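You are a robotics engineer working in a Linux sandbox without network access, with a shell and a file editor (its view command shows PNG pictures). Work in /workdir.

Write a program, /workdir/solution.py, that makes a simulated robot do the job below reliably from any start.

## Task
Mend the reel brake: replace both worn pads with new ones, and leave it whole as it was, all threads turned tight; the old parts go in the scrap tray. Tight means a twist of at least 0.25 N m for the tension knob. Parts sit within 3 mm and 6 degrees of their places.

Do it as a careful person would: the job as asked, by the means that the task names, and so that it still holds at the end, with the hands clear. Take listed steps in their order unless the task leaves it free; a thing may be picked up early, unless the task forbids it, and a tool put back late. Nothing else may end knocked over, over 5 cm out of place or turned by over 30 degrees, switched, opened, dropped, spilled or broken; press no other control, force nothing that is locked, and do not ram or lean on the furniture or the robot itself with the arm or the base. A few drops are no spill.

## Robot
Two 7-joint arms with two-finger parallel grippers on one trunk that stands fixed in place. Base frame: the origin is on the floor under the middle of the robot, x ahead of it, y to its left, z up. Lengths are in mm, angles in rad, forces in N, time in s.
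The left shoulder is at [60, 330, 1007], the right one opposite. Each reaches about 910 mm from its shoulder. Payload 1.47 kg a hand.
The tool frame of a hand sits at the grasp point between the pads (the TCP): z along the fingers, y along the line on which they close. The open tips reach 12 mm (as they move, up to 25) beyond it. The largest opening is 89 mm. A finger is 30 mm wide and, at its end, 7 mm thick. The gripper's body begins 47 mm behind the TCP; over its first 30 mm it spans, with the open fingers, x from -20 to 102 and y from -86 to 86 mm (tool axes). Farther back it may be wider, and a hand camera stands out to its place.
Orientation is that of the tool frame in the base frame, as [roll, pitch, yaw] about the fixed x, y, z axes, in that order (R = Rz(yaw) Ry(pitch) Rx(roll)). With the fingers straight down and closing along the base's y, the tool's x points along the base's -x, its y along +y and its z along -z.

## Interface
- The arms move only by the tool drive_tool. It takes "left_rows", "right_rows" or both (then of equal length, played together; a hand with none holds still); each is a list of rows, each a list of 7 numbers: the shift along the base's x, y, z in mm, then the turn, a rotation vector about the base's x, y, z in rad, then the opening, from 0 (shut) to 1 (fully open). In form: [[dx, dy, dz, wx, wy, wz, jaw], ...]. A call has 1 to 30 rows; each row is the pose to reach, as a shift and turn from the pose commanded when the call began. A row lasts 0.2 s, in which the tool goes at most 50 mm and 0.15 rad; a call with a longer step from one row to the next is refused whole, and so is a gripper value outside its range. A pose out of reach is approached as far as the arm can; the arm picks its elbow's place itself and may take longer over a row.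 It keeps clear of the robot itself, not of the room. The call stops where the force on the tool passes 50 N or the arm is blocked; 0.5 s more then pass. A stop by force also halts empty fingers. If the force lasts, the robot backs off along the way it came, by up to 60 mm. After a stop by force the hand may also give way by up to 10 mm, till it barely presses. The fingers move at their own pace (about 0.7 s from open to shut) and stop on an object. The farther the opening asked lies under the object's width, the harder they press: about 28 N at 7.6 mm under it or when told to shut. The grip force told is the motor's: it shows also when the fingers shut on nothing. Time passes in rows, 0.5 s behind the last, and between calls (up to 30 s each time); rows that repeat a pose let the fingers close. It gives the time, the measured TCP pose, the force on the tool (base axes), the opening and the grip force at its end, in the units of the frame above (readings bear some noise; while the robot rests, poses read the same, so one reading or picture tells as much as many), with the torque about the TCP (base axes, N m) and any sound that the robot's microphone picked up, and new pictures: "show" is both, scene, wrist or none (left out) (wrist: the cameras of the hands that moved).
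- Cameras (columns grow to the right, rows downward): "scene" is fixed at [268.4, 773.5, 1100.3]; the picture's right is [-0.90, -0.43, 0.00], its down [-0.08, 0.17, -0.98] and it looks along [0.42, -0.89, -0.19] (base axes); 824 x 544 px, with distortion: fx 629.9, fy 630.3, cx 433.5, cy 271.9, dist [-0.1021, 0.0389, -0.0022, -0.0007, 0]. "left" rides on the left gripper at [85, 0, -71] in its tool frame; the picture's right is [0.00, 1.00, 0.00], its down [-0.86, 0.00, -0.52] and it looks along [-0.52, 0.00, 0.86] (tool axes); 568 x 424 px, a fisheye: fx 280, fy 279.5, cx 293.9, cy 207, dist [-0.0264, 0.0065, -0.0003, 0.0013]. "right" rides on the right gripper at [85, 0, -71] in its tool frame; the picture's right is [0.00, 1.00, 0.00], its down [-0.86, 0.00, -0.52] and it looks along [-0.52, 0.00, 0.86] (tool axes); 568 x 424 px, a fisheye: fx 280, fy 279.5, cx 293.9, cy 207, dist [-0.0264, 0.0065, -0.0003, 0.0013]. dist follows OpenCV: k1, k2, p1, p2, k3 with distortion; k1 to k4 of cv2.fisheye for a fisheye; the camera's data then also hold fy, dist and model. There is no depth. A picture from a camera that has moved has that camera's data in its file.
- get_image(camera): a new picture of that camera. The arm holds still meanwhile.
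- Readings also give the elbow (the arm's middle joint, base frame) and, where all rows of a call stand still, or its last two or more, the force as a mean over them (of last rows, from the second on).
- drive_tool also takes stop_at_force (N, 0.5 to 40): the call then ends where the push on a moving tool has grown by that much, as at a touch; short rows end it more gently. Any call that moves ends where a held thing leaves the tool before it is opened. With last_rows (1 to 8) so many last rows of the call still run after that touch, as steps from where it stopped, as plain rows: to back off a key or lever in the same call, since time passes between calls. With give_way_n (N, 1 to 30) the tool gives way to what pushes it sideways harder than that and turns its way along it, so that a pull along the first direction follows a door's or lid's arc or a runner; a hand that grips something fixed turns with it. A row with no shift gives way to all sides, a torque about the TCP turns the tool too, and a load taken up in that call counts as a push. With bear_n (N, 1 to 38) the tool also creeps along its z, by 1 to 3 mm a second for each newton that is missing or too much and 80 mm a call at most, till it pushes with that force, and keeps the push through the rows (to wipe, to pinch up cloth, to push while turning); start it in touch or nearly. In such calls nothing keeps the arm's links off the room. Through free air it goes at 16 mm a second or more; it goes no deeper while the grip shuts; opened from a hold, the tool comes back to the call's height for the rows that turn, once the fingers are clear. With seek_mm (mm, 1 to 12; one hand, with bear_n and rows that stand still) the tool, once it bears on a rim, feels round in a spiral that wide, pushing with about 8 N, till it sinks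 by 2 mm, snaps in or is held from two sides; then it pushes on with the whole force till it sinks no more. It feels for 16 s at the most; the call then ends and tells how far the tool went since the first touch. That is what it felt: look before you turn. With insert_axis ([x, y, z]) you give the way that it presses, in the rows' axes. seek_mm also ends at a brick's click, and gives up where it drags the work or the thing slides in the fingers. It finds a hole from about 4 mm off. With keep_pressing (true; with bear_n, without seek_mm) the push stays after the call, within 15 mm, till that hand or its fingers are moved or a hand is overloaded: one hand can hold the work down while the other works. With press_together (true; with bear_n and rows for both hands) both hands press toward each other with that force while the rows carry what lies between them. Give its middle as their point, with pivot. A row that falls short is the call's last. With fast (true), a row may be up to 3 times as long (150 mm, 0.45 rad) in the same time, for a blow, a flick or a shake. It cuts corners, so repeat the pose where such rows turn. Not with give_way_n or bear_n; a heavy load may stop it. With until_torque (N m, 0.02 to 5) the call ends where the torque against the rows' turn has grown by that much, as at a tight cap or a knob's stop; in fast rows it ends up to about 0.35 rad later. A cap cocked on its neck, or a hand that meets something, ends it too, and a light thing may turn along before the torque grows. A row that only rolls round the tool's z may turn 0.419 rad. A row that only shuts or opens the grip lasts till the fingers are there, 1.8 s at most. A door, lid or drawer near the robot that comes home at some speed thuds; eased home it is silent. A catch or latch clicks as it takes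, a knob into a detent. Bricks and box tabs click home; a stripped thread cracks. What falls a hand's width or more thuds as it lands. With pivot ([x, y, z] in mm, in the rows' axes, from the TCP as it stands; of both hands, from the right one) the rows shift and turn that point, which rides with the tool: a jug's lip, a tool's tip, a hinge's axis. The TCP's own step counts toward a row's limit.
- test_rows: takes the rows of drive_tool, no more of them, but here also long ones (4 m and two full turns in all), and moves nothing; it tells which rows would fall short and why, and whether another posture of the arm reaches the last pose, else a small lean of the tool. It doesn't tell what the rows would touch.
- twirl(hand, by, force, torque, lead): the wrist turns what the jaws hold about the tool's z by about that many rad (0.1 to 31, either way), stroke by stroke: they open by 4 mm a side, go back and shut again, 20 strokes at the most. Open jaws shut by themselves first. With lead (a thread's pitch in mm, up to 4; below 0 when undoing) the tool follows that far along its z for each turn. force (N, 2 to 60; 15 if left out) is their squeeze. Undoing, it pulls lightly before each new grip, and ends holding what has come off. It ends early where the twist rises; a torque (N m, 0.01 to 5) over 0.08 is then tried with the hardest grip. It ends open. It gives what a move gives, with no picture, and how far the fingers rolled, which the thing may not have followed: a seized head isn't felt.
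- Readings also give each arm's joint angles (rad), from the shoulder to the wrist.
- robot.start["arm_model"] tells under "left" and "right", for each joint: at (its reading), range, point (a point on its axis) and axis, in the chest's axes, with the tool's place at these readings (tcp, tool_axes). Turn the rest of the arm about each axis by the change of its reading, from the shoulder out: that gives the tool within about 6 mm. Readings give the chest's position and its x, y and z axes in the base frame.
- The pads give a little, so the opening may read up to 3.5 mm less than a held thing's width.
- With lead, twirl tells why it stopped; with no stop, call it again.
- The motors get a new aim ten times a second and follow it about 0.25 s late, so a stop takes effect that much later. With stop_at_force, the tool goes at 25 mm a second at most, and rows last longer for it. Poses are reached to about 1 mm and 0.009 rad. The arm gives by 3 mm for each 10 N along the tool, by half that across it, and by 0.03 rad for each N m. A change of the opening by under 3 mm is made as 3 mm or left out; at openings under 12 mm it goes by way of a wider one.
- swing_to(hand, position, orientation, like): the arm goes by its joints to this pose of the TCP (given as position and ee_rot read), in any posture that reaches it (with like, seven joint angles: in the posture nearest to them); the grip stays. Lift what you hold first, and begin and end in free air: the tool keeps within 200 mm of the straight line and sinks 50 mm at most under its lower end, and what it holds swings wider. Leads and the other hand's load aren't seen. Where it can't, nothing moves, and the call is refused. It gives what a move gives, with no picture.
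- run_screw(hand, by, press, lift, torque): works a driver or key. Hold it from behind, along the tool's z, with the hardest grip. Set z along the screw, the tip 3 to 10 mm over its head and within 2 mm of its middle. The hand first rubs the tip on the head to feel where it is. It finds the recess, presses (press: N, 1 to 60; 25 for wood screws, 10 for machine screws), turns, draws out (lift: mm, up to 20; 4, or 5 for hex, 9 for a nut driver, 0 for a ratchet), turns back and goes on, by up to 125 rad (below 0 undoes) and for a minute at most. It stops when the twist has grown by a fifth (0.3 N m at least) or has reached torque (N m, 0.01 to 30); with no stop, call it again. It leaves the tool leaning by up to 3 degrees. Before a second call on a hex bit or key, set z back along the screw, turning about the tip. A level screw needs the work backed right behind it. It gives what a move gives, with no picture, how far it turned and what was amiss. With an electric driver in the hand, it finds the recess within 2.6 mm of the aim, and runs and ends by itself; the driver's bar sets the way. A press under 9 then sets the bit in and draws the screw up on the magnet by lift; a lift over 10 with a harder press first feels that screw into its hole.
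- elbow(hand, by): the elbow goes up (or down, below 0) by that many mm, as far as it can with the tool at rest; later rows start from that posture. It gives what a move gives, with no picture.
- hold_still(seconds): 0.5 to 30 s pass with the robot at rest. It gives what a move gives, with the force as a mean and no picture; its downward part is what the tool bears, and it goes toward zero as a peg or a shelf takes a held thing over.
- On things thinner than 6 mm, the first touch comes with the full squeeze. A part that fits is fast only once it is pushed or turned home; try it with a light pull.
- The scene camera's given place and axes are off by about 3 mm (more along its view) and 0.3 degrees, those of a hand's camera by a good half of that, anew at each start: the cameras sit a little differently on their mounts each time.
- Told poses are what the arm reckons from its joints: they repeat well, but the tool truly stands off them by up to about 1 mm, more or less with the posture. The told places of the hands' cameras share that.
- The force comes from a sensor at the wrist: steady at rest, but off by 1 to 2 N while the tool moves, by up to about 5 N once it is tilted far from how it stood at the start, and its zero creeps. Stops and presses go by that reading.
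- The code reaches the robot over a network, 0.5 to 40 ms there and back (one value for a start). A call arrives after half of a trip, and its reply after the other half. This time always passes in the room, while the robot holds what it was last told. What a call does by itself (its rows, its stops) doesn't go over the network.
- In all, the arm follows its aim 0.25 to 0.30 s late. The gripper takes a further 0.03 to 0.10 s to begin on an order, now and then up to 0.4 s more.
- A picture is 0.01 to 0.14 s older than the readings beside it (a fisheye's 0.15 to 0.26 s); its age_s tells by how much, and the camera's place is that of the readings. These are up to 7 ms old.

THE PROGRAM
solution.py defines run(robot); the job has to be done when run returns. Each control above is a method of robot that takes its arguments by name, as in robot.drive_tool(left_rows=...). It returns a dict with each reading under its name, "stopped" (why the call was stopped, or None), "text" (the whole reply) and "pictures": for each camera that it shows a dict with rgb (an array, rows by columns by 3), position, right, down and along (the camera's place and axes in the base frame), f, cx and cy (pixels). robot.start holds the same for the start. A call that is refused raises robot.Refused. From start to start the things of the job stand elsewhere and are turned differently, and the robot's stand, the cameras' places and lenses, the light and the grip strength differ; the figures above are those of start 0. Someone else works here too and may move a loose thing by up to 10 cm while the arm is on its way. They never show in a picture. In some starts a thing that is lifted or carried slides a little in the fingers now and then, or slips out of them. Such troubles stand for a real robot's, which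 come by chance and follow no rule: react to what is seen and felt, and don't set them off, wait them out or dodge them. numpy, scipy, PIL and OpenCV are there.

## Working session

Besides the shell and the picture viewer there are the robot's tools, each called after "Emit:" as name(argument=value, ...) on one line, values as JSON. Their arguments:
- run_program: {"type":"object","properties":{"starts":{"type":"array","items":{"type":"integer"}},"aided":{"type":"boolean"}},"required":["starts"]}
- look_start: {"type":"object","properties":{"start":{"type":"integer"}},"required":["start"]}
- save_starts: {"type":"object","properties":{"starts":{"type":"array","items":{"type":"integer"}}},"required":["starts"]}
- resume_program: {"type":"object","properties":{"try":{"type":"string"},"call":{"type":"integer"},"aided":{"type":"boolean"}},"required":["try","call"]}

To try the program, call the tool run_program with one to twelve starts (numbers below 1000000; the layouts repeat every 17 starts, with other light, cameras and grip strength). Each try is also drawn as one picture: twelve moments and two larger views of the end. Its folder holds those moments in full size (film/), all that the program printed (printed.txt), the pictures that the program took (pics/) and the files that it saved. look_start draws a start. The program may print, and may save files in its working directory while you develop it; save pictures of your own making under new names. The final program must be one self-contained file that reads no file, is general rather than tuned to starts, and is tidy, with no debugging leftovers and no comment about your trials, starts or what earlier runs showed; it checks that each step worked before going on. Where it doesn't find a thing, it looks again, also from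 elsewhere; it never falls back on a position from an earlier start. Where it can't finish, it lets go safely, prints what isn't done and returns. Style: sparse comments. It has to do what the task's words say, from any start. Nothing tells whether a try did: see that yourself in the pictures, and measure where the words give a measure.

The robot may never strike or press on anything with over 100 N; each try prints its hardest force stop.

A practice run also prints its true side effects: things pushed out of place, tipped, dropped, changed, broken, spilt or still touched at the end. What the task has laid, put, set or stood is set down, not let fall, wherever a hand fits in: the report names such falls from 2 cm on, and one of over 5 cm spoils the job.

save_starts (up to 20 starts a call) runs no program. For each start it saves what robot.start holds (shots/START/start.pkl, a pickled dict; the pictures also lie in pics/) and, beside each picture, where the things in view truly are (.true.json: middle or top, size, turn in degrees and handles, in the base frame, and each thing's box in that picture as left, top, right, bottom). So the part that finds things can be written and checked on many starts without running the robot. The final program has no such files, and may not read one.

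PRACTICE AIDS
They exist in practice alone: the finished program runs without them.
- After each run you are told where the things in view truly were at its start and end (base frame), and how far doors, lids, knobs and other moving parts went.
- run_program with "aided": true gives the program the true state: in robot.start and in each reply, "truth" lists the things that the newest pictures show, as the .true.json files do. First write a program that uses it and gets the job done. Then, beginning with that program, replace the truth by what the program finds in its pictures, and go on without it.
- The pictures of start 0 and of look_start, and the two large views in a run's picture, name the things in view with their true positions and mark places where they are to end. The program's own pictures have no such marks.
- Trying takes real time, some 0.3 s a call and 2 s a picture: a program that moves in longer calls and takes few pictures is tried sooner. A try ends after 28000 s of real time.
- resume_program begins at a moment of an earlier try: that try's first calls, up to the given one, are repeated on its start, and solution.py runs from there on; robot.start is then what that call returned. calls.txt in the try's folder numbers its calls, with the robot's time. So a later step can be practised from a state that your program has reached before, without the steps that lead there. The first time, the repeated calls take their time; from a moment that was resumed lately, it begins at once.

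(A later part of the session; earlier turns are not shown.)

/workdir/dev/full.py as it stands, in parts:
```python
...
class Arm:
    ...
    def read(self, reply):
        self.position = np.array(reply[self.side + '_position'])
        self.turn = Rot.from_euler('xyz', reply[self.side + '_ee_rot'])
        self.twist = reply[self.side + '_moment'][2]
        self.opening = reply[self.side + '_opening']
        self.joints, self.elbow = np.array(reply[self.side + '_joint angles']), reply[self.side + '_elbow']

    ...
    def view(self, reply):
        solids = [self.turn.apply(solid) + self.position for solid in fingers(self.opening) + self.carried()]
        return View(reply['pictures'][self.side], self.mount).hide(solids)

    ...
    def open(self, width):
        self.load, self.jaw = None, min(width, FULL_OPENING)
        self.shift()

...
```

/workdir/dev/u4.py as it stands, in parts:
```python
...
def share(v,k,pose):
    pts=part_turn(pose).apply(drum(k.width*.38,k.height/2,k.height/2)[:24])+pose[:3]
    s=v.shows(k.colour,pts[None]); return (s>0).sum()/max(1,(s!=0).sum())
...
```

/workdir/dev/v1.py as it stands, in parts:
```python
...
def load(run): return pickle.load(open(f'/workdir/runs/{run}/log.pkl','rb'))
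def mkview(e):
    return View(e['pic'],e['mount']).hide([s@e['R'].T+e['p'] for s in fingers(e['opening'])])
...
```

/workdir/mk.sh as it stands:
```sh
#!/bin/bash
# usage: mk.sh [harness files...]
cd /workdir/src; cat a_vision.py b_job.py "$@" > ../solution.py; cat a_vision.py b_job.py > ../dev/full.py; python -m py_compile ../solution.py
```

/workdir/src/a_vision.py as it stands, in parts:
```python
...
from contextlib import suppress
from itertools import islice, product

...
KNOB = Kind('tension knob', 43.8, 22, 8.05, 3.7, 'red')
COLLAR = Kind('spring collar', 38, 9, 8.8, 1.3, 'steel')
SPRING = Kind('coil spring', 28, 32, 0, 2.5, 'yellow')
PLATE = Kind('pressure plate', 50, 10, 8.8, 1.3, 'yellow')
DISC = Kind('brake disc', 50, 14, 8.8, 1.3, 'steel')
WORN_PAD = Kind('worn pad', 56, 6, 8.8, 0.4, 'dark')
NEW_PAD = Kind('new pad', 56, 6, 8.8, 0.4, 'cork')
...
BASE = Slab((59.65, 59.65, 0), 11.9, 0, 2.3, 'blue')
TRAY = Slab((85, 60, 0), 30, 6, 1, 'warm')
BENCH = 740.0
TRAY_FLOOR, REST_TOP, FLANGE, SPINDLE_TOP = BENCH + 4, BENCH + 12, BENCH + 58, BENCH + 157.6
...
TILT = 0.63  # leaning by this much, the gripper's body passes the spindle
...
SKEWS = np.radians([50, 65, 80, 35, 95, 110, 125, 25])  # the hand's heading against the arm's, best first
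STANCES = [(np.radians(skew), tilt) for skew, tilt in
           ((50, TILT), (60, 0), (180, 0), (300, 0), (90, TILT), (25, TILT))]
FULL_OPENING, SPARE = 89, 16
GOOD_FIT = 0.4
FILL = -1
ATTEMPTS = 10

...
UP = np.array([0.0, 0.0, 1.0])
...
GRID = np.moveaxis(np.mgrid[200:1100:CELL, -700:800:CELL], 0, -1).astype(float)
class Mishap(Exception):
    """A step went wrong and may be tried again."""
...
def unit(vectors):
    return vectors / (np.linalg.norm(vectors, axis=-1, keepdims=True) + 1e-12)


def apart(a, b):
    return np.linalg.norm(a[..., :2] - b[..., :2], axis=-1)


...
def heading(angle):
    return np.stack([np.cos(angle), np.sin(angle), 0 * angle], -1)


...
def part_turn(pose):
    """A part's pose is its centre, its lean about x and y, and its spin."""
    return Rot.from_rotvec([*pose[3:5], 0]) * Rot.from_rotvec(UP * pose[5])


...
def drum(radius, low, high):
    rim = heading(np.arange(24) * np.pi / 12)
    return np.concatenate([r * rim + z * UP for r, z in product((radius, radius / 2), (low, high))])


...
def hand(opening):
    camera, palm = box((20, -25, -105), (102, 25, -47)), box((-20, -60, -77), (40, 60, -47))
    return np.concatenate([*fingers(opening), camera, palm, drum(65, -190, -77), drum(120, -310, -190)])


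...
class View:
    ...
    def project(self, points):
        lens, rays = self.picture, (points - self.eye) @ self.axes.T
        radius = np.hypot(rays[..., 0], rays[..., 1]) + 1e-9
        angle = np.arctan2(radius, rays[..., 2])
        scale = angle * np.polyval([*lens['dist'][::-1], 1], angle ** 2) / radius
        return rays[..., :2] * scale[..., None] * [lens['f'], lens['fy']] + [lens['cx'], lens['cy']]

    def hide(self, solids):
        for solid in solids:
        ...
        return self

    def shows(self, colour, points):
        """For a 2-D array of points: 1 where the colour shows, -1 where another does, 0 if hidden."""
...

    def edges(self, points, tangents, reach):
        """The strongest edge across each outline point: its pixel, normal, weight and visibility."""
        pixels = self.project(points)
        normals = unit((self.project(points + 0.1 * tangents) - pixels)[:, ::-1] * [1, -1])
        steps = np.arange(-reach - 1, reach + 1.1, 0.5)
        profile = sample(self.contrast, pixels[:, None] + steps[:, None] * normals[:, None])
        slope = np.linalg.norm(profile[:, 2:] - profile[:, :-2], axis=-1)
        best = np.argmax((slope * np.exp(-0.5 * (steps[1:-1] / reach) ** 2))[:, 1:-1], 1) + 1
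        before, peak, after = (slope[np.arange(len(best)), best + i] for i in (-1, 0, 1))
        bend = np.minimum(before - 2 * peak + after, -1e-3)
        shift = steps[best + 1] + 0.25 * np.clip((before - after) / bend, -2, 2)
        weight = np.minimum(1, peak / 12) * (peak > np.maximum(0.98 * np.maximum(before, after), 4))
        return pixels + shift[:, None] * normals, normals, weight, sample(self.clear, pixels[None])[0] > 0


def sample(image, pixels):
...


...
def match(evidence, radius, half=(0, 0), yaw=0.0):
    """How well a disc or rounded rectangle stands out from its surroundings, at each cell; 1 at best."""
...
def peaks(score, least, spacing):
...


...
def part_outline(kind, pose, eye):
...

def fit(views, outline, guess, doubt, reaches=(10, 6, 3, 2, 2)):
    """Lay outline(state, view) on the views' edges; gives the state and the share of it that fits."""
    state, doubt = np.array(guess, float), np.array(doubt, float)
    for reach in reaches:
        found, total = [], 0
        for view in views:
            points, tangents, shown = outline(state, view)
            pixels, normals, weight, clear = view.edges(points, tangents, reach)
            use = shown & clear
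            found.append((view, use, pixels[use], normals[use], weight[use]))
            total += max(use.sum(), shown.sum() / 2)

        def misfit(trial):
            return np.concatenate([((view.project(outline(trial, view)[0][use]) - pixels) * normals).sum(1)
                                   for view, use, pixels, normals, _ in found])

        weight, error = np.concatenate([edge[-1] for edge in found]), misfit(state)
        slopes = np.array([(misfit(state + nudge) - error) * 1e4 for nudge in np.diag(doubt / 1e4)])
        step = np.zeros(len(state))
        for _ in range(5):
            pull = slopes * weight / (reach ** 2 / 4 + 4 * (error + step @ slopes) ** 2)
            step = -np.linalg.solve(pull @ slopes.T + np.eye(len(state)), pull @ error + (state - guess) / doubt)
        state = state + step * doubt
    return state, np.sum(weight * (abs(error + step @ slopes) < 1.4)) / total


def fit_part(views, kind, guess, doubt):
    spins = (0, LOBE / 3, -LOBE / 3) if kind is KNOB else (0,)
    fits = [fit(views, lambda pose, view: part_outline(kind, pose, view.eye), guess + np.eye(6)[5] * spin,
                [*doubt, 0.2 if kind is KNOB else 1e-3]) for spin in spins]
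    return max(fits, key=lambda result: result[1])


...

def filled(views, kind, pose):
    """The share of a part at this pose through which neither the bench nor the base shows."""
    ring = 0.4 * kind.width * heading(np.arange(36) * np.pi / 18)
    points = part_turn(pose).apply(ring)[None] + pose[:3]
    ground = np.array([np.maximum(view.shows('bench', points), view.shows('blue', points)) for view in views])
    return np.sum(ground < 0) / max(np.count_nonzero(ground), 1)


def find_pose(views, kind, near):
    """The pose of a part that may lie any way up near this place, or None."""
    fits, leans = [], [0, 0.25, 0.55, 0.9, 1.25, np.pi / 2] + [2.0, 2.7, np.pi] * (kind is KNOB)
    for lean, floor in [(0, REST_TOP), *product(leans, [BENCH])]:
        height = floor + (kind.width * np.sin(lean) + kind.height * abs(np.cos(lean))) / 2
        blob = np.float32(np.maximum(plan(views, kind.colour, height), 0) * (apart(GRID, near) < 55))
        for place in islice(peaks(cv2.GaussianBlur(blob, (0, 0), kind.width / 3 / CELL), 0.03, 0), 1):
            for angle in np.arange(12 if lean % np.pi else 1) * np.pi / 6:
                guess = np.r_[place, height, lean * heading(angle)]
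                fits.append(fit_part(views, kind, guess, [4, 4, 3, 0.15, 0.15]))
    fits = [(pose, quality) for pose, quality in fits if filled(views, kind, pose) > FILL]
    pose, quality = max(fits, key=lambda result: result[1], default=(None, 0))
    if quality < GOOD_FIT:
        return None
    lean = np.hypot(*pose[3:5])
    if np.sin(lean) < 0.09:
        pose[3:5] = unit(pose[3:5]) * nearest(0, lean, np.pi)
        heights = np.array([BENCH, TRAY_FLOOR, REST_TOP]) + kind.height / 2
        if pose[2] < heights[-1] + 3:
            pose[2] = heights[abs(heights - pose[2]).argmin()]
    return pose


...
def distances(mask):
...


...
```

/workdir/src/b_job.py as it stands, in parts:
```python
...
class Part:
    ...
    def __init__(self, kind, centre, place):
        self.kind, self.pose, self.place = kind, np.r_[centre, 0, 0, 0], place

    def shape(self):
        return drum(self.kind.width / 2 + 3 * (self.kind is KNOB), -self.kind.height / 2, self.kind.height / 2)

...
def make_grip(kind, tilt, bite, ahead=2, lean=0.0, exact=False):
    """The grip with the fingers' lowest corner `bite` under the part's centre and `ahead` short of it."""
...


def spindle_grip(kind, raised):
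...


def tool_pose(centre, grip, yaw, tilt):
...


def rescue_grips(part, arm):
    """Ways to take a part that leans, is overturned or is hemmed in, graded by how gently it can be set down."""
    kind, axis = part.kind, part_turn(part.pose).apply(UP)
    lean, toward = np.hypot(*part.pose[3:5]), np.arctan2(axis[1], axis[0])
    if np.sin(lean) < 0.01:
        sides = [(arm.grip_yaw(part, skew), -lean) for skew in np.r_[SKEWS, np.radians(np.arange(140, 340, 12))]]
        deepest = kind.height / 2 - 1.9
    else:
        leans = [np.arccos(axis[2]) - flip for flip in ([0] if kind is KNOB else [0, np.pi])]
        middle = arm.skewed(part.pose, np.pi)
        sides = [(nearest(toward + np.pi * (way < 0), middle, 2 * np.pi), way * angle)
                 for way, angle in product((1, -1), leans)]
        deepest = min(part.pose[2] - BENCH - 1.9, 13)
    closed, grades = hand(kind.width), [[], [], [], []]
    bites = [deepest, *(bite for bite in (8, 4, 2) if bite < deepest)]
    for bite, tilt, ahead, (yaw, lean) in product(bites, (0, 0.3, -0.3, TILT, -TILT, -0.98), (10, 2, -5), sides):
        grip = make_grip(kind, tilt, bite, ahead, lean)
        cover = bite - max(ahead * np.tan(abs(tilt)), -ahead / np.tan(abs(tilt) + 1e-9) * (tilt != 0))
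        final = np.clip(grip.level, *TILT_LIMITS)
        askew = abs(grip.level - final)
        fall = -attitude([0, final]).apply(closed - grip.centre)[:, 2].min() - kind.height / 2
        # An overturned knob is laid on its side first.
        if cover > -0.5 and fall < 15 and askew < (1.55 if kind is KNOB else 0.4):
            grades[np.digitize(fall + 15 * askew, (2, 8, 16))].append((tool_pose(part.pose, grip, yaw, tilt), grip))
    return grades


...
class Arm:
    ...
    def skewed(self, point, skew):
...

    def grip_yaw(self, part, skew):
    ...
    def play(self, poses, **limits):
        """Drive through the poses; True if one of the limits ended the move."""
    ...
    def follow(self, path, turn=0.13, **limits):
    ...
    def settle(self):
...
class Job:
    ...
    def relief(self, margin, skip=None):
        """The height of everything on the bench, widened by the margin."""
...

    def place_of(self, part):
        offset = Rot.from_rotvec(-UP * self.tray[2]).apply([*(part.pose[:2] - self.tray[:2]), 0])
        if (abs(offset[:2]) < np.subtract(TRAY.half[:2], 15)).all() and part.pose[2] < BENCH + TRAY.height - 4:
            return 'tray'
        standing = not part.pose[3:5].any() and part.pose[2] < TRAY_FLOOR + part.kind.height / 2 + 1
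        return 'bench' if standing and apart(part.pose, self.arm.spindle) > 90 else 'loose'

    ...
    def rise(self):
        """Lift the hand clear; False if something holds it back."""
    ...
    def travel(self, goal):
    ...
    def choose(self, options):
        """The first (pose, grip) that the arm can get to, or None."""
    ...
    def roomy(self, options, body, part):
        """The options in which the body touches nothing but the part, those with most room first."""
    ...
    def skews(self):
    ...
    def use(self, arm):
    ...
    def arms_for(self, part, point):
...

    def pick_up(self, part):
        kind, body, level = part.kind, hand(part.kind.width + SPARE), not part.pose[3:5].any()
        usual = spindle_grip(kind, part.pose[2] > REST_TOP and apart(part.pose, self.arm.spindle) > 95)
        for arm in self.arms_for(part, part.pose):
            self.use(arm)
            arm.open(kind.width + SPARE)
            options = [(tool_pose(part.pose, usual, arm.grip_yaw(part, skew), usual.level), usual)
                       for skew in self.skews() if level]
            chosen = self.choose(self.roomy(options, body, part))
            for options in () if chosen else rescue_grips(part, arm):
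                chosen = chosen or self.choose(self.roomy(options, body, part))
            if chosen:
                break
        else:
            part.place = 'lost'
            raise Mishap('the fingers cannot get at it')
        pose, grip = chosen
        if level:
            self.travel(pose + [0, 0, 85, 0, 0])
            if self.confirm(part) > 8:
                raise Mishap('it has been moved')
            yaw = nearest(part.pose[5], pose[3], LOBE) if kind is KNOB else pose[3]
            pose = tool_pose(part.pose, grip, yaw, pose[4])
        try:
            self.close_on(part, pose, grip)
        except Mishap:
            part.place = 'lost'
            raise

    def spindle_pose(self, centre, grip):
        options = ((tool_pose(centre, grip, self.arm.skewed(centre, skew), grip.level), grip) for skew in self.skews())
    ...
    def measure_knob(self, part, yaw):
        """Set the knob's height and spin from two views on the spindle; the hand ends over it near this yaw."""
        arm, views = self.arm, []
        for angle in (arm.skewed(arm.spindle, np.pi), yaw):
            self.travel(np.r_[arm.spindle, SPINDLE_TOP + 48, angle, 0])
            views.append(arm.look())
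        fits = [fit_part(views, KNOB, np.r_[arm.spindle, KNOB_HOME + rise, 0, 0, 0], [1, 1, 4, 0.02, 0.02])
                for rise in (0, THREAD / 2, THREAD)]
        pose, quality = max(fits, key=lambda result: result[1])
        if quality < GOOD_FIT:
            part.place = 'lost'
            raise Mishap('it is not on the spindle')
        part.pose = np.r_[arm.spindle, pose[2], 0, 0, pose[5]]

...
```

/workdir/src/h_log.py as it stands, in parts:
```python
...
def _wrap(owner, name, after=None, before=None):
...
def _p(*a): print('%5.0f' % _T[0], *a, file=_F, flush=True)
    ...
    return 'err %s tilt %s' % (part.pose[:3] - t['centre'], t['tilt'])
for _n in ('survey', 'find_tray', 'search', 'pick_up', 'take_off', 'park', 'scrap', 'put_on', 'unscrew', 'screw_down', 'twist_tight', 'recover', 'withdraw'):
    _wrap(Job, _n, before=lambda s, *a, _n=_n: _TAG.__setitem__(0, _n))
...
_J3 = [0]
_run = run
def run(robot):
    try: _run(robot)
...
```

View /workdir/pics/z.png

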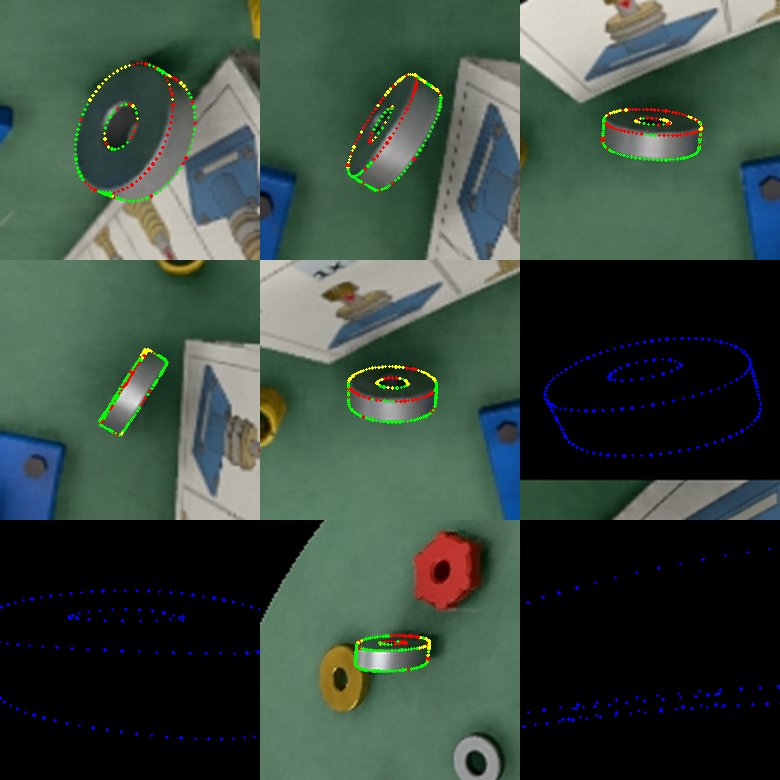

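```bash
cd /workdir && python - <<'EOF'
p='src/a_vision.py'; s=open(p).read()
def rep(a,b):
    global s
    assert s.count(a)==1,(s.count(a),a)
    s=s.replace(a,b)
rep("""    def edges(self, points, tangents, reach):
        \"\"\"The strongest edge across each outline point: its pixel, normal, weight and visibility.\"\"\"
        pixels = self.project(points)
        normals = unit((self.project(points + 0.1 * tangents) - pixels)[:, ::-1] * [1, -1])
""","""    def normals(self, points, tangents):
        return unit((self.project(points + 0.1 * tangents) - self.project(points))[:, ::-1] * [1, -1])

    @cached_property
    def texture(self):
        x, y = (cv2.Sobel(self.contrast, -1, *order) / 8 for order in ((1, 0), (0, 1)))
        products = cv2.merge([(a * b).sum(-1) for a, b in ((x, x), (2 * x, y), (y, y))])
        return cv2.GaussianBlur(products, (0, 0), 1.5) * self.clear[..., None]

    def support(self, outline, shifts):
        \"\"\"How well edges run along the outline, for each shift of it.\"\"\"
        points, tangents, shown = outline
        x, y = self.normals(points[shown], tangents[shown]).T
        texture = sample(self.texture, self.project(points[shown] + shifts[:, None]))
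        across = (texture * np.c_[x * x, x * y, y * y]).sum(-1)
        return np.mean(np.maximum(2 * across - texture[..., 0] - texture[..., 2], 0) / (across + 12), 1)

    def edges(self, points, tangents, reach):
        \"\"\"The strongest edge across each outline point: its pixel, normal, weight and visibility.\"\"\"
        pixels, normals = self.project(points), self.normals(points, tangents)
""")
rep("from itertools import","from functools import cached_property\nfrom itertools import")
rep("def fit(views, outline, guess, doubt, reaches=(10, 6, 3, 2, 2)):","def fit(views, outline, guess, doubt, reaches):")
rep("def fit_part(views, kind, guess, doubt):","def fit_part(views, kind, guess, doubt, reaches=(10, 6, 3, 2, 2)):")
rep("[*doubt, 0.2 if kind is KNOB else 1e-3]) for spin in spins]","[*doubt, 0.2 if kind is KNOB else 1e-3], reaches) for spin in spins]")
a=s.index("def filled("); b=s.index("    lean = np.hypot(*pose[3:5])\n    if np.sin")
s=s[:a]+'''def shares(views, kind, pose):
    ring = part_turn(pose).apply(0.4 * kind.width * heading(np.arange(36) * np.pi / 18))[None] + pose[:3]
    own, bench, base = (np.array([view.shows(colour, ring) for view in views])
                        for colour in (kind.colour, 'bench', 'blue'))
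    seen = max(np.count_nonzero(own), 1)
    return np.sum(own > 0) / seen, np.sum(np.maximum(bench, base) > 0) / seen


def rough_poses(views, kind, near):
    """The best poses of a sweep over lean and place."""
    leans = [0, 0.25, 0.5, 0.75, 1.0, 1.3, np.pi / 2] + [2.0, 2.7, np.pi] * (kind is KNOB)
    shifts, found = np.mgrid[-33:34:3, -33:34:3, :1].reshape(3, -1).T, []
    for lean, floor in [*product(leans, [BENCH]), *product(leans[:3], [BENCH + 6]), (0, REST_TOP)]:
        height = floor + (kind.width * np.sin(lean) + kind.height * abs(np.cos(lean))) / 2
        for angle in np.linspace(0, 2 * np.pi, 1 + int(24 * abs(np.sin(lean))), endpoint=False):
            pose = np.r_[near, height, lean * heading(angle)]
            score = sum(view.support(part_outline(kind, pose, view.eye), shifts) for view in views)
            pose[:3] += shifts[score.argmax()]
            found.append((score.max(), pose))
    return [pose for _, pose in sorted(found, key=lambda result: -result[0])[:12]]


def find_pose(views, kind, near, least=GOOD_FIT):
    """The pose of a part that may lie any way up near this place, or None."""
    fits = [fit_part(views, kind, pose, [3, 3, 3, 0.15, 0.15], (6, 4, 3, 2, 2))
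            for pose in rough_poses(views, kind, near)]
    pose, quality = max(fits, key=lambda result: result[1], default=(None, 0))
    LAST[:] = quality, shares(views, kind, pose), pose.copy()
    if quality < least:
        return None
'''+s[b:]
rep("FILL = -1\n","LAST = []\n")
open(p,'w').write(s)
EOF
./mk.sh; cd dev; cat > w7.py <<'EOF'
# collect the find_pose cases once
from v1 import *
import re,glob
C=[]
for d in sorted(glob.glob('/workdir/runs/019_*')+glob.glob('/workdir/runs/022_*')):
    L=None; seen=[]; ghosts=0
    for l in open(d+'/log.txt'):
        m=re.match(r' *(\d+) +find_pose (\w+ \w+) (\d) \[(.*?)\].* q (\S+) true (.*)',l)
        if m:
            near=np.array(m[4].split(),float); t0=int(m[1])
            if sum(k==m[2] and apart(near,n)<15 for k,n in seen)>1: continue
            seen.append((m[2],near))
            L=L or load(d.split('/')[-1]); es=[e for e in L if e['t']<=t0+0.6][-int(m[3]):]
            nm={'new pad':'brake pad'}.get(m[2],m[2])
            win=[e for e in L if t0-22<e['t']<t0+(1 if 'None q' not in l else 60)]
            T=[t for e in win[::-1] for t in e['truth'] if t['name']==nm and apart(np.array(t['centre']),near)<36]
            if not T and m[2]=='worn pad' and 'None q' in l:
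                ghosts+=1
                if ghosts>2: continue
            others={}
            for e in win:
                for t in e['truth']:
                    if 'centre' in t and not (t['name']==nm and apart(np.array(t['centre']),near)<45): others[t['name'],round(t['centre'][0]/20),round(t['centre'][1]/20),round(t['centre'][2]/5)]=t
            C.append(dict(run=d[-11:].strip('/'),t=t0,kind=m[2],near=near,es=[{k:v for k,v in e.items() if k!='truth'} for e in es],true=T[:1],was=float(m[5]),others=list(others.values())))
pickle.dump(C,open('cases.pkl','wb')); print(len(C))
EOF
python w7.py; cat > w4.py <<'EOF'
from v1 import *
import time,full,os
from multiprocessing import Pool
cv2.setNumThreads(1)
KINDS={k.name:k for k in (KNOB,COLLAR,SPRING,PLATE,DISC,WORN_PAD,NEW_PAD)}
C=pickle.load(open('cases.pkl','rb'))
def views(c):
    S=[drum(t['size'][0]/2,-t['size'][2]/2,t['size'][2]/2)+t['centre'] for t in c['others'] if t['name'] in list(KINDS)+['brake pad']]
    return [mkview(e).hide(S) for e in c['es']]
def work(i):
    c=C[i]; kind=KINDS[c['kind']]; t=time.process_time()
    find_pose(views(c),kind,c['near']); q,sh,p=full.LAST
    T=c['true']; err=np.linalg.norm(p[:3]-T[0]['centre']) if T else -1
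    return (i,c['run'],c['t'],kind.name.split()[-1],len(c['es']),q,c['was'],*sh,err,T[0]['tilt'] if T else None,round(np.degrees(np.hypot(*p[3:5]))),time.process_time()-t)
if __name__=='__main__':
    R=Pool(2).map(work,range(len(C)),1); print(len(R),'cpu',np.mean([r[-1] for r in R]))
    for r in sorted(R,key=lambda r:(r[9]<0,r[5])):
        if (r[9]<0 and r[5]>0.33) or r[9]>2.5 or (r[9]>=0 and (r[5]<0.58 or r[7]<0.6 or r[8]>0.1)): print(*r[:5],'q %.2f was %.2f own %.2f gr %.2f err %.1f'%r[5:10],'tilt',r[10],r[11])
EOF
export OMP_NUM_THREADS=1 OPENBLAS_NUM_THREADS=1; time python w4.py
```

```text
118
118 cpu 3.1316736400254244
72 022_start12 394 knob 3 q 0.53 was 0.36 own 0.77 gr 0.00 err 0.8 tilt 90 90
16 019_start13 239 spring 3 q 0.53 was 0.56 own 0.98 gr 0.00 err 2.8 tilt 90 92
99 022_start2 445 pad 3 q 0.54 was 0.54 own 0.88 gr 0.00 err 2.3 tilt 30 34
117 022_start8 426 pad 3 q 0.57 was 0.57 own 0.69 gr 0.00 err 1.4 tilt 42 43
71 022_start12 295 knob 3 q 0.57 was 0.35 own 0.82 gr 0.00 err 0.9 tilt 90 90
116 022_start8 386 pad 3 q 0.57 was 0.59 own 0.69 gr 0.00 err 1.4 tilt 0 1
67 022_start10 1061 knob 3 q 0.58 was 0.38 own 0.74 gr 0.00 err 0.6 tilt 90 90
88 022_start16 878 disc 3 q 0.58 was 0.25 own 0.60 gr 0.20 err 0.8 tilt 90 89
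91 022_start16 968 disc 3 q 0.59 was 0.25 own 0.61 gr 0.21 err 0.5 tilt 90 90
82 022_start16 543 pad 3 q 0.60 was 0.61 own 0.57 gr 0.00 err 2.3 tilt 59 59
96 022_start16 1149 disc 3 q 0.60 was 0.30 own 0.69 gr 0.14 err 1.1 tilt 90 88
92 022_start16 998 disc 3 q 0.61 was 0.29 own 0.69 gr 0.14 err 1.1 tilt 90 92
55 022_start1 802 knob 3 q 0.64 was 0.30 own 0.48 gr 0.00 err 0.6 tilt 90 90
85 022_start16 810 disc 3 q 0.64 was 0.29 own 0.70 gr 0.15 err 0.8 tilt 90 89
97 022_start16 1468 disc 3 q 0.67 was 0.29 own 0.69 gr 0.19 err 0.8 tilt 90 89
56 022_start1 902 knob 3 q 0.72 was 0.38 own 0.53 gr 0.00 err 0.8 tilt 90 90
57 022_start1 997 knob 3 q 0.74 was 0.70 own 0.56 gr 0.00 err 1.0 tilt 90 90
4 019_start0 386 pad 3 q 0.80 was 0.81 own 1.00 gr 0.00 err 2.6 tilt 0 0
3 019_start0 359 pad 3 q 0.33 was 0.10 own 0.67 gr 0.24 err -1.0 tilt None 92
87 022_start16 857 disc 3 q 0.39 was 0.31 own 0.61 gr 0.15 err -1.0 tilt None 95
94 022_start16 1048 disc 3 q 0.41 was 0.34 own 0.37 gr 0.31 err -1.0 tilt None 87
90 022_start16 947 disc 3 q 0.43 was 0.33 own 0.81 gr 0.14 err -1.0 tilt None 89
21 019_start15 264 collar 3 q 0.43 was 0.35 own 0.45 gr 0.42 err -1.0 tilt None 60
108 022_start5 480 disc 2 q 0.44 was 0.28 own 0.75 gr 0.00 err -1.0 tilt None 21
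114 022_start6 488 disc 3 q 0.44 was 0.47 own 0.80 gr 0.15 err -1.0 tilt None 92
93 022_start16 1019 disc 3 q 0.44 was 0.36 own 0.74 gr 0.23 err -1.0 tilt None 92
107 022_start5 464 disc 3 q 0.44 was 0.40 own 0.76 gr 0.21 err -1.0 tilt None 90
115 022_start6 536 disc 3 q 0.46 was 0.47 own 0.81 gr 0.17 err -1.0 tilt None 89
86 022_start16 832 disc 3 q 0.47 was 0.39 own 0.69 gr 0.30 err -1.0 tilt None 91
95 022_start16 1060 disc 1 q 0.51 was 0.45 own 0.58 gr 0.00 err -1.0 tilt None 21
89 022_start16 908 disc 2 q 0.53 was 0.45 own 1.00 gr 0.00 err -1.0 tilt None 71
109 022_start5 498 disc 1 q 0.67 was 0.37 own 1.00 gr 0.00 err -1.0 tilt None 72
54 022_start1 745 knob 3 q 0.77 was 0.79 own 0.99 gr 0.00 err -1.0 tilt None 179
76 022_start15 602 pad 3 q 0.79 was 0.79 own 0.99 gr 0.00 err -1.0 tilt None 13
69 022_start12 200 knob 3 q 0.79 was 0.77 own 1.00 gr 0.00 err -1.0 tilt None 180
68 022_start10 1235 knob 3 q 0.81 was 0.78 own 0.94 gr 0.00 err -1.0 tilt None 180
112 022_start5 611 pad 3 q 0.82 was 0.84 own 1.00 gr 0.00 err -1.0 tilt None 1
58 022_start10 331 pad 3 q 0.82 was 0.80 own 1.00 gr 0.00 err -1.0 tilt None 2
real	3m7.852s
user	6m8.937s
sys	0m1.269s
```

```bash
cd /workdir && python - <<'EOF'
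p='src/a_vision.py'; s=open(p).read()
def rep(a,b):
    global s
    assert s.count(a)==1,(s.count(a),a)
    s=s.replace(a,b)
a=s.index("def shares("); b=s.index("def rough_poses")
s=s[:a]+'''def share(views, kind, pose, colour):
    """How much of a part at this pose shows the colour."""
    ring = part_turn(pose).apply(0.4 * kind.width * heading(np.arange(36) * np.pi / 18))[None] + pose[:3]
    shown = np.array([view.shows(colour, ring) for view in views])
    return np.sum(shown > 0) / max(np.count_nonzero(shown), 1)


'''+s[b:]
rep("def find_pose(views, kind, near, least=GOOD_FIT):","def find_pose(views, kind, near):")
rep("""    pose, quality = max(fits, key=lambda result: result[1], default=(None, 0))
    LAST[:] = quality, shares(views, kind, pose), pose.copy()
    if quality < least:
""","""    pose, quality = max(fits, key=lambda result: result[1])
    least = (0.72, 0.58, 0.49)[len(views) - 1] + share(views, kind, pose, BASE.colour) / 2
    if quality < least or share(views, kind, pose, kind.colour) < 0.35:
""")
rep("LAST = []\n","")
open(p,'w').write(s)

p='src/b_job.py'; s=open(p).read()
rep("""        self.kind, self.pose, self.place = kind, np.r_[centre, 0, 0, 0], place
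""","""        self.kind, self.pose, self.place = kind, np.r_[centre, 0, 0, 0], place
        self.misses = 0
""")
a=s.index("    def place_of(self"); b=s.index("        standing = not")
s=s[:a]+'''    def over_tray(self, part, margin):
        offset = Rot.from_rotvec(-UP * self.tray[2]).apply([*(part.pose[:2] - self.tray[:2]), 0])
        return (abs(offset) < np.subtract(TRAY.half, margin))[:2].all()

    def place_of(self, part):
        if self.over_tray(part, 24) and part.pose[2] < BENCH + TRAY.height - 8:
            return 'tray'
'''+s[b:]
a=s.index("    def pick_up(self"); b=s.index("        pose, grip = chosen\n        if level:")
s=s[:a]+'''    def find_grip(self, part):
        """A pose and a grip for the part, with the arm that has them put to use; or None."""
        kind, body = part.kind, hand(part.kind.width + SPARE)
        usual = spindle_grip(kind, part.pose[2] > REST_TOP and apart(part.pose, self.arm.spindle) > 95)
        for arm in self.arms_for(part, part.pose):
            self.use(arm)
            arm.open(kind.width + SPARE)
            plain = [(tool_pose(part.pose, usual, arm.grip_yaw(part, skew), usual.level), usual)
                     for skew in self.skews() if part.level()]
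            for options in (plain, *rescue_grips(part, arm)):
                chosen = self.choose(self.roomy(options, body, part))
                if chosen:
                    return chosen
        return None

    def drag(self, part):
        """Draw a part into the open with the shut fingertips on its middle."""
        self.use(self.arms_for(part, part.pose)[0])
        arm, top = self.arm, part.pose[:3] + UP * part.kind.height / 2
        room = np.minimum(distances(self.relief(0, part) <= BENCH), self.inland)
        room = -apart(GRID, self.tray) if self.over_tray(part, 0) else room
        spot = next(peaks(room - 3 * abs(apart(GRID, top) - 45), -np.inf, 0))
        tips = [make_grip(part.kind._replace(width=0), tilt, 0, 0) for tilt in (TILT, 0.3, -TILT, 0)]
        options = [(tool_pose(top, tip, arm.skewed(top, skew), tip.level), tip) for tip in tips for skew in ALL_SKEWS]
        arm.open(0)
        chosen = self.choose(self.roomy(options, hand(0), part))
        if chosen:
            self.travel(chosen[0])
            arm.settle()
            arm.follow([chosen[0]], stop_at_force=3)
            arm.play(np.linspace(arm.pose, arm.pose + np.r_[spot - top[:2], 0, 0, 0], 30), bear_n=5)
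            arm.pose[:3], arm.aim = arm.position, (arm.position, arm.turn)
            part.pose[:2] = spot
            self.rise()

    def pick_up(self, part):
        chosen = self.find_grip(part) if part.misses < 2 else None
        if not chosen:
            part.place, part.misses = 'lost', 0
            self.drag(part)
            raise Mishap('the fingers cannot get at it')
'''+s[b:]
rep("        if level:\n            self.travel","        if part.level():\n            self.travel")
rep("LOBE) if kind is KNOB else pose[3]","LOBE) if part.kind is KNOB else pose[3]")
rep("""        except Mishap:
            part.place = 'lost'
            raise
""","""        except Mishap:
            part.place, part.misses = 'lost', part.misses + 1
            raise
        part.misses = 0
""")
rep("""    def shape(self):""","""    def level(self):
        return not self.pose[3:5].any()

    def shape(self):""")
rep("standing = not part.pose[3:5].any() and","standing = part.level() and")
rep("for skew in np.r_[SKEWS, np.radians(np.arange(140, 340, 12))]]","for skew in ALL_SKEWS]")
open(p,'w').write(s)
p='src/a_vision.py'; s=open(p).read()
rep("STANCES = [","ALL_SKEWS = np.r_[SKEWS, np.radians(np.arange(140, 340, 12))]\nSTANCES = [")
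rep("ATTEMPTS = 10","ATTEMPTS = 14")
open(p,'w').write(s)
p='src/h_log.py'; s=open(p).read()
rep("'pick_up', 'take_off'","'pick_up', 'drag', 'take_off'")
rep("_run = run\n","_wrap(Job, 'drag', lambda r, s, part: _p('!! DRAGGED', part.kind.name, part.pose[:3], s.arm.pose), lambda s, part: _p('   drag from', part.pose[:3], np.degrees(part.pose[3:5])))\n_wrap(Arm, 'play', lambda r, s, poses, **k: 'bear_n' in k and _p('   bore', poses[0], '->', s.position, 'f', s.f, s.reply['stopped']))\n_run = run\n")
open(p,'w').write(s)
EOF
cat > src/h_drag.py <<'EOF'
# force a drag after each search that follows a drop
_DRAGGED = [0]
_search0 = Job.search
def _search1(s, part):
    _search0(s, part)
    if _DROPS[0] > _DRAGGED[0] and part.place != 'tray': _DRAGGED[0] = _DROPS[0]; part.misses = 2; part.place = 'loose'
Job.search = _search1
EOF
./mk.sh h_log.py h_drop.py h_drag.py; grep -n 'opening or' src/b_job.py
```

```text
107:        return np.concatenate([hand(opening or self.opening), *self.carried()])
```

Emit:
run_program(starts=[8,16,10,12,2,5], aided=true)

```text
start 8: the program ran to its end; ended at 1002 s after 698 calls; force stops 0; side effects: brake worn was dropped, not set down; picture: runs/023_start8/film.png
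truly, at the start (base frame, mm): brake pad middle [362.0, 260.0, 755.0], turned -63.0 degrees; brake disc middle [530.0, 80.0, 811.0], turned -90.0 degrees; brake pad middle [445.0, 303.0, 755.0], turned -63.0 degrees; pressure plate middle [530.0, 80.0, 829.0], turned -90.0 degrees; coil spring middle [530.0, 80.0, 850.0], turned -90.0 degrees; spring collar middle [530.0, 80.0, 870.0], turned -90.0 degrees; tension knob middle [530.0, 80.0, 886.0], turned -90.0 degrees; worn pad middle [530.0, 80.0, 801.0], turned -90.0 degrees; worn pad middle [530.0, 80.0, 821.0], turned -90.0 degrees; scrap tray top [418.0, -96.0, 744.0], turned -124.0 degrees; scrap tray middle [418.0, -96.0, 755.0], turned -124.0 degrees; pad rest middle [403.0, 281.0, 746.0], turned -63.0 degrees; reel brake leaflet middle [803.0, 57.0, 873.0], turned -93.0 degrees
truly, at the end (base frame, mm): brake pad middle [362.0, 260.0, 755.0], turned -63.0 degrees; brake disc middle [517.0, 450.0, 747.0], turned -50.0 degrees; brake pad middle [445.0, 303.0, 755.0], turned -63.0 degrees; pressure plate middle [528.0, 230.0, 745.0], turned -77.0 degrees; coil spring middle [717.0, 367.0, 756.0], turned -59.0 degrees; spring collar middle [597.0, 363.0, 744.0], turned -59.0 degrees; tension knob middle [599.0, 238.0, 751.0], turned -179.0 degrees; worn pad middle [542.0, -101.0, 768.0], turned -33.0 degrees; worn pad middle [391.0, -76.0, 747.0], turned -33.0 degrees; scrap tray top [418.0, -96.0, 744.0], turned -124.0 degrees; pad rest middle [403.0, 281.0, 746.0], turned -63.0 degrees; scrap tray middle [418.0, -96.0, 755.0], turned -124.0 degrees
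Stopped: something is in the way of the fingers
Not done: worn pad to the tray; new pad to the spindle; brake disc to the spindle; new pad to the spindle; pressure plate to the spindle; coil spring to the spindle; spring collar to the spindle; tension knob to the spindle

start 16: the program ran to its end; ended at 1327 s after 904 calls; force stops 0; side effects: none; picture: runs/023_start16/film.png
truly, at the start (base frame, mm): brake pad middle [427.0, 229.0, 755.0], turned -66.0 degrees; brake disc middle [580.0, 80.0, 811.0], turned -90.0 degrees; brake pad middle [512.0, 268.0, 755.0], turned -66.0 degrees; pressure plate middle [580.0, 80.0, 829.0], turned -90.0 degrees; coil spring middle [580.0, 80.0, 850.0], turned -90.0 degrees; spring collar middle [580.0, 80.0, 870.0], turned -90.0 degrees; tension knob middle [580.0, 80.0, 886.0], turned -90.0 degrees; worn pad middle [580.0, 80.0, 801.0], turned -90.0 degrees; worn pad middle [580.0, 80.0, 821.0], turned -90.0 degrees; scrap tray top [580.0, -255.0, 744.0], turned -85.0 degrees; pad rest middle [469.0, 249.0, 746.0], turned -66.0 degrees
truly, at the end (base frame, mm): brake pad middle [580.0, 80.0, 801.0], turned -75.0 degrees; brake disc middle [580.0, 80.0, 811.0], turned -67.0 degrees; brake pad middle [580.0, 80.0, 821.0], turned -84.0 degrees; pressure plate middle [580.0, 80.0, 829.0], turned -90.0 degrees; coil spring middle [580.0, 81.0, 850.0], turned -151.0 degrees; spring collar middle [580.0, 80.0, 870.0], turned -91.0 degrees; tension knob middle [580.0, 80.0, 886.0], turned -147.0 degrees; worn pad middle [608.0, -263.0, 747.0], turned 0.0 degrees; worn pad middle [526.0, -248.0, 747.0], turned 26.0 degrees; scrap tray top [578.0, -252.0, 744.0], turned -84.0 degrees; scrap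 tray middle [578.0, -252.0, 755.0], turned -84.0 degrees; pad rest middle [469.0, 249.0, 746.0], turned -66.0 degrees
The brake is mended.

start 10: the program ran to its end; ended at 1179 s after 815 calls; force stops 0; side effects: none; picture: runs/023_start10/film.png
truly, at the start (base frame, mm): brake pad middle [560.0, 132.0, 755.0], turned -87.0 degrees; brake disc middle [630.0, 30.0, 811.0], turned -90.0 degrees; brake pad middle [654.0, 138.0, 755.0], turned -87.0 degrees; pressure plate middle [630.0, 30.0, 829.0], turned -90.0 degrees; coil spring middle [630.0, 30.0, 850.0], turned -90.0 degrees; spring collar middle [630.0, 30.0, 870.0], turned -90.0 degrees; tension knob middle [630.0, 30.0, 886.0], turned -90.0 degrees; worn pad middle [630.0, 30.0, 801.0], turned -90.0 degrees; worn pad middle [630.0, 30.0, 821.0], turned -90.0 degrees; scrap tray top [514.0, -214.0, 744.0], turned -65.0 degrees
truly, at the end (base frame, mm): brake pad middle [631.0, 30.0, 801.0], turned -123.0 degrees; brake disc middle [630.0, 30.0, 811.0], turned -92.0 degrees; brake pad middle [630.0, 30.0, 821.0], turned 21.0 degrees; pressure plate middle [630.0, 30.0, 829.0], turned -92.0 degrees; coil spring middle [631.0, 31.0, 850.0], turned -91.0 degrees; spring collar middle [630.0, 30.0, 870.0], turned -92.0 degrees; tension knob middle [630.0, 30.0, 886.0], turned 31.0 degrees; worn pad middle [545.0, -197.0, 747.0], turned -130.0 degrees; worn pad middle [491.0, -236.0, 747.0], turned -30.0 degrees; scrap tray top [514.0, -211.0, 744.0], turned -65.0 degrees; scrap tray middle [514.0, -211.0, 755.0], turned -65.0 degrees; pad rest middle [646.0, 130.0, 746.0], turned -82.0 degrees
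The brake is mended.

start 12: the program ran to its end; ended at 999 s after 673 calls; force stops 0; side effects: none; picture: runs/023_start12/film.png
truly, at the start (base frame, mm): brake pad middle [464.0, 253.0, 755.0], turned -73.0 degrees; brake disc middle [630.0, 80.0, 811.0], turned -90.0 degrees; brake pad middle [554.0, 281.0, 755.0], turned -73.0 degrees; pressure plate middle [630.0, 80.0, 829.0], turned -90.0 degrees; coil spring middle [630.0, 80.0, 850.0], turned -90.0 degrees; spring collar middle [630.0, 80.0, 870.0], turned -90.0 degrees; tension knob middle [630.0, 80.0, 886.0], turned -90.0 degrees; worn pad middle [630.0, 80.0, 801.0], turned -90.0 degrees; worn pad middle [630.0, 80.0, 821.0], turned -90.0 degrees; scrap tray top [651.0, -262.0, 744.0], turned -86.0 degrees; pad rest middle [509.0, 267.0, 746.0], turned -73.0 degrees
truly, at the end (base frame, mm): brake pad middle [630.0, 80.0, 821.0], turned -86.0 degrees; brake disc middle [630.0, 80.0, 811.0], turned -89.0 degrees; brake pad middle [630.0, 80.0, 801.0], turned -90.0 degrees; pressure plate middle [630.0, 80.0, 829.0], turned -89.0 degrees; coil spring middle [630.0, 81.0, 850.0], turned -88.0 degrees; spring collar middle [630.0, 80.0, 870.0], turned -90.0 degrees; tension knob middle [630.0, 80.0, 886.0], turned 156.0 degrees; worn pad middle [685.0, -261.0, 747.0], turned 137.0 degrees; worn pad middle [615.0, -266.0, 747.0], turned -128.0 degrees; scrap tray top [651.0, -262.0, 744.0], turned -86.0 degrees; pad rest middle [509.0, 267.0, 746.0], turned -73.0 degrees; scrap tray middle [651.0, -262.0, 755.0], turned -86.0 degrees
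The brake is mended.

start 2: the program ran to its end; ended at 1015 s after 692 calls; force stops 0; side effects: none; picture: runs/023_start2/film.png
truly, at the start (base frame, mm): brake pad middle [519.0, 210.0, 755.0], turned -70.0 degrees; brake disc middle [580.0, 30.0, 811.0], turned -90.0 degrees; brake pad middle [607.0, 242.0, 755.0], turned -70.0 degrees; pressure plate middle [580.0, 30.0, 829.0], turned -90.0 degrees; coil spring middle [580.0, 30.0, 850.0], turned -90.0 degrees; spring collar middle [580.0, 30.0, 870.0], turned -90.0 degrees; tension knob middle [580.0, 30.0, 886.0], turned -90.0 degrees; worn pad middle [580.0, 30.0, 801.0], turned -90.0 degrees; worn pad middle [580.0, 30.0, 821.0], turned -90.0 degrees; scrap tray top [667.0, -252.0, 744.0], turned -100.0 degrees
truly, at the end (base frame, mm): brake pad middle [580.0, 30.0, 821.0], turned -86.0 degrees; brake disc middle [580.0, 30.0, 811.0], turned -91.0 degrees; brake pad middle [580.0, 30.0, 801.0], turned -92.0 degrees; pressure plate middle [580.0, 30.0, 829.0], turned -92.0 degrees; coil spring middle [580.0, 30.0, 850.0], turned -91.0 degrees; spring collar middle [580.0, 30.0, 870.0], turned -104.0 degrees; tension knob middle [580.0, 30.0, 886.0], turned -151.0 degrees; worn pad middle [702.0, -264.0, 747.0], turned 25.0 degrees; worn pad middle [629.0, -243.0, 747.0], turned -131.0 degrees; scrap tray top [668.0, -251.0, 744.0], turned -101.0 degrees; pad rest middle [563.0, 226.0, 746.0], turned -70.0 degrees; scrap tray middle [668.0, -251.0, 755.0], turned -101.0 degrees
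The brake is mended.

start 5: the program ran to its end; ended at 1317 s after 1131 calls; force stops 0; side effects: none; picture: runs/023_start5/film.png
truly, at the start (base frame, mm): brake pad middle [532.0, 169.0, 755.0], turned -58.0 degrees; brake disc middle [630.0, 80.0, 811.0], turned -90.0 degrees; brake pad middle [612.0, 219.0, 755.0], turned -58.0 degrees; pressure plate middle [630.0, 80.0, 829.0], turned -90.0 degrees; coil spring middle [630.0, 80.0, 850.0], turned -90.0 degrees; spring collar middle [630.0, 80.0, 870.0], turned -90.0 degrees; tension knob middle [630.0, 80.0, 886.0], turned -90.0 degrees; worn pad middle [630.0, 80.0, 801.0], turned -90.0 degrees; worn pad middle [630.0, 80.0, 821.0], turned -90.0 degrees; scrap tray top [607.0, -221.0, 744.0], turned -109.0 degrees
truly, at the end (base frame, mm): brake pad middle [532.0, 169.0, 755.0], turned -58.0 degrees; brake disc middle [630.0, 80.0, 811.0], turned -90.0 degrees; brake pad middle [612.0, 219.0, 755.0], turned -58.0 degrees; pressure plate middle [630.0, 80.0, 829.0], turned -90.0 degrees; coil spring middle [630.0, 79.0, 850.0], turned -91.0 degrees; spring collar middle [626.0, 231.0, 762.0], turned -2.0 degrees; tension knob middle [738.0, 324.0, 751.0], turned -50.0 degrees; worn pad middle [630.0, 80.0, 801.0], turned -90.0 degrees; worn pad middle [630.0, 80.0, 821.0], turned -90.0 degrees; scrap tray top [607.0, -221.0, 744.0], turned -109.0 degrees; scrap tray middle [607.0, -221.0, 755.0], turned -109.0 degrees; pad rest middle [572.0, 194.0, 746.0], turned -58.0 degrees
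Stopped: it is nowhere to be seen
Not done: spring collar to the bench; coil spring to the bench; pressure plate to the bench; worn pad to the tray; brake disc to the bench; worn pad to the tray; new pad to the spindle; brake disc to the spindle; new pad to the spindle; pressure plate to the spindle; coil spring to the spindle; spring collar to the spindle; tension knob to the spindle
```

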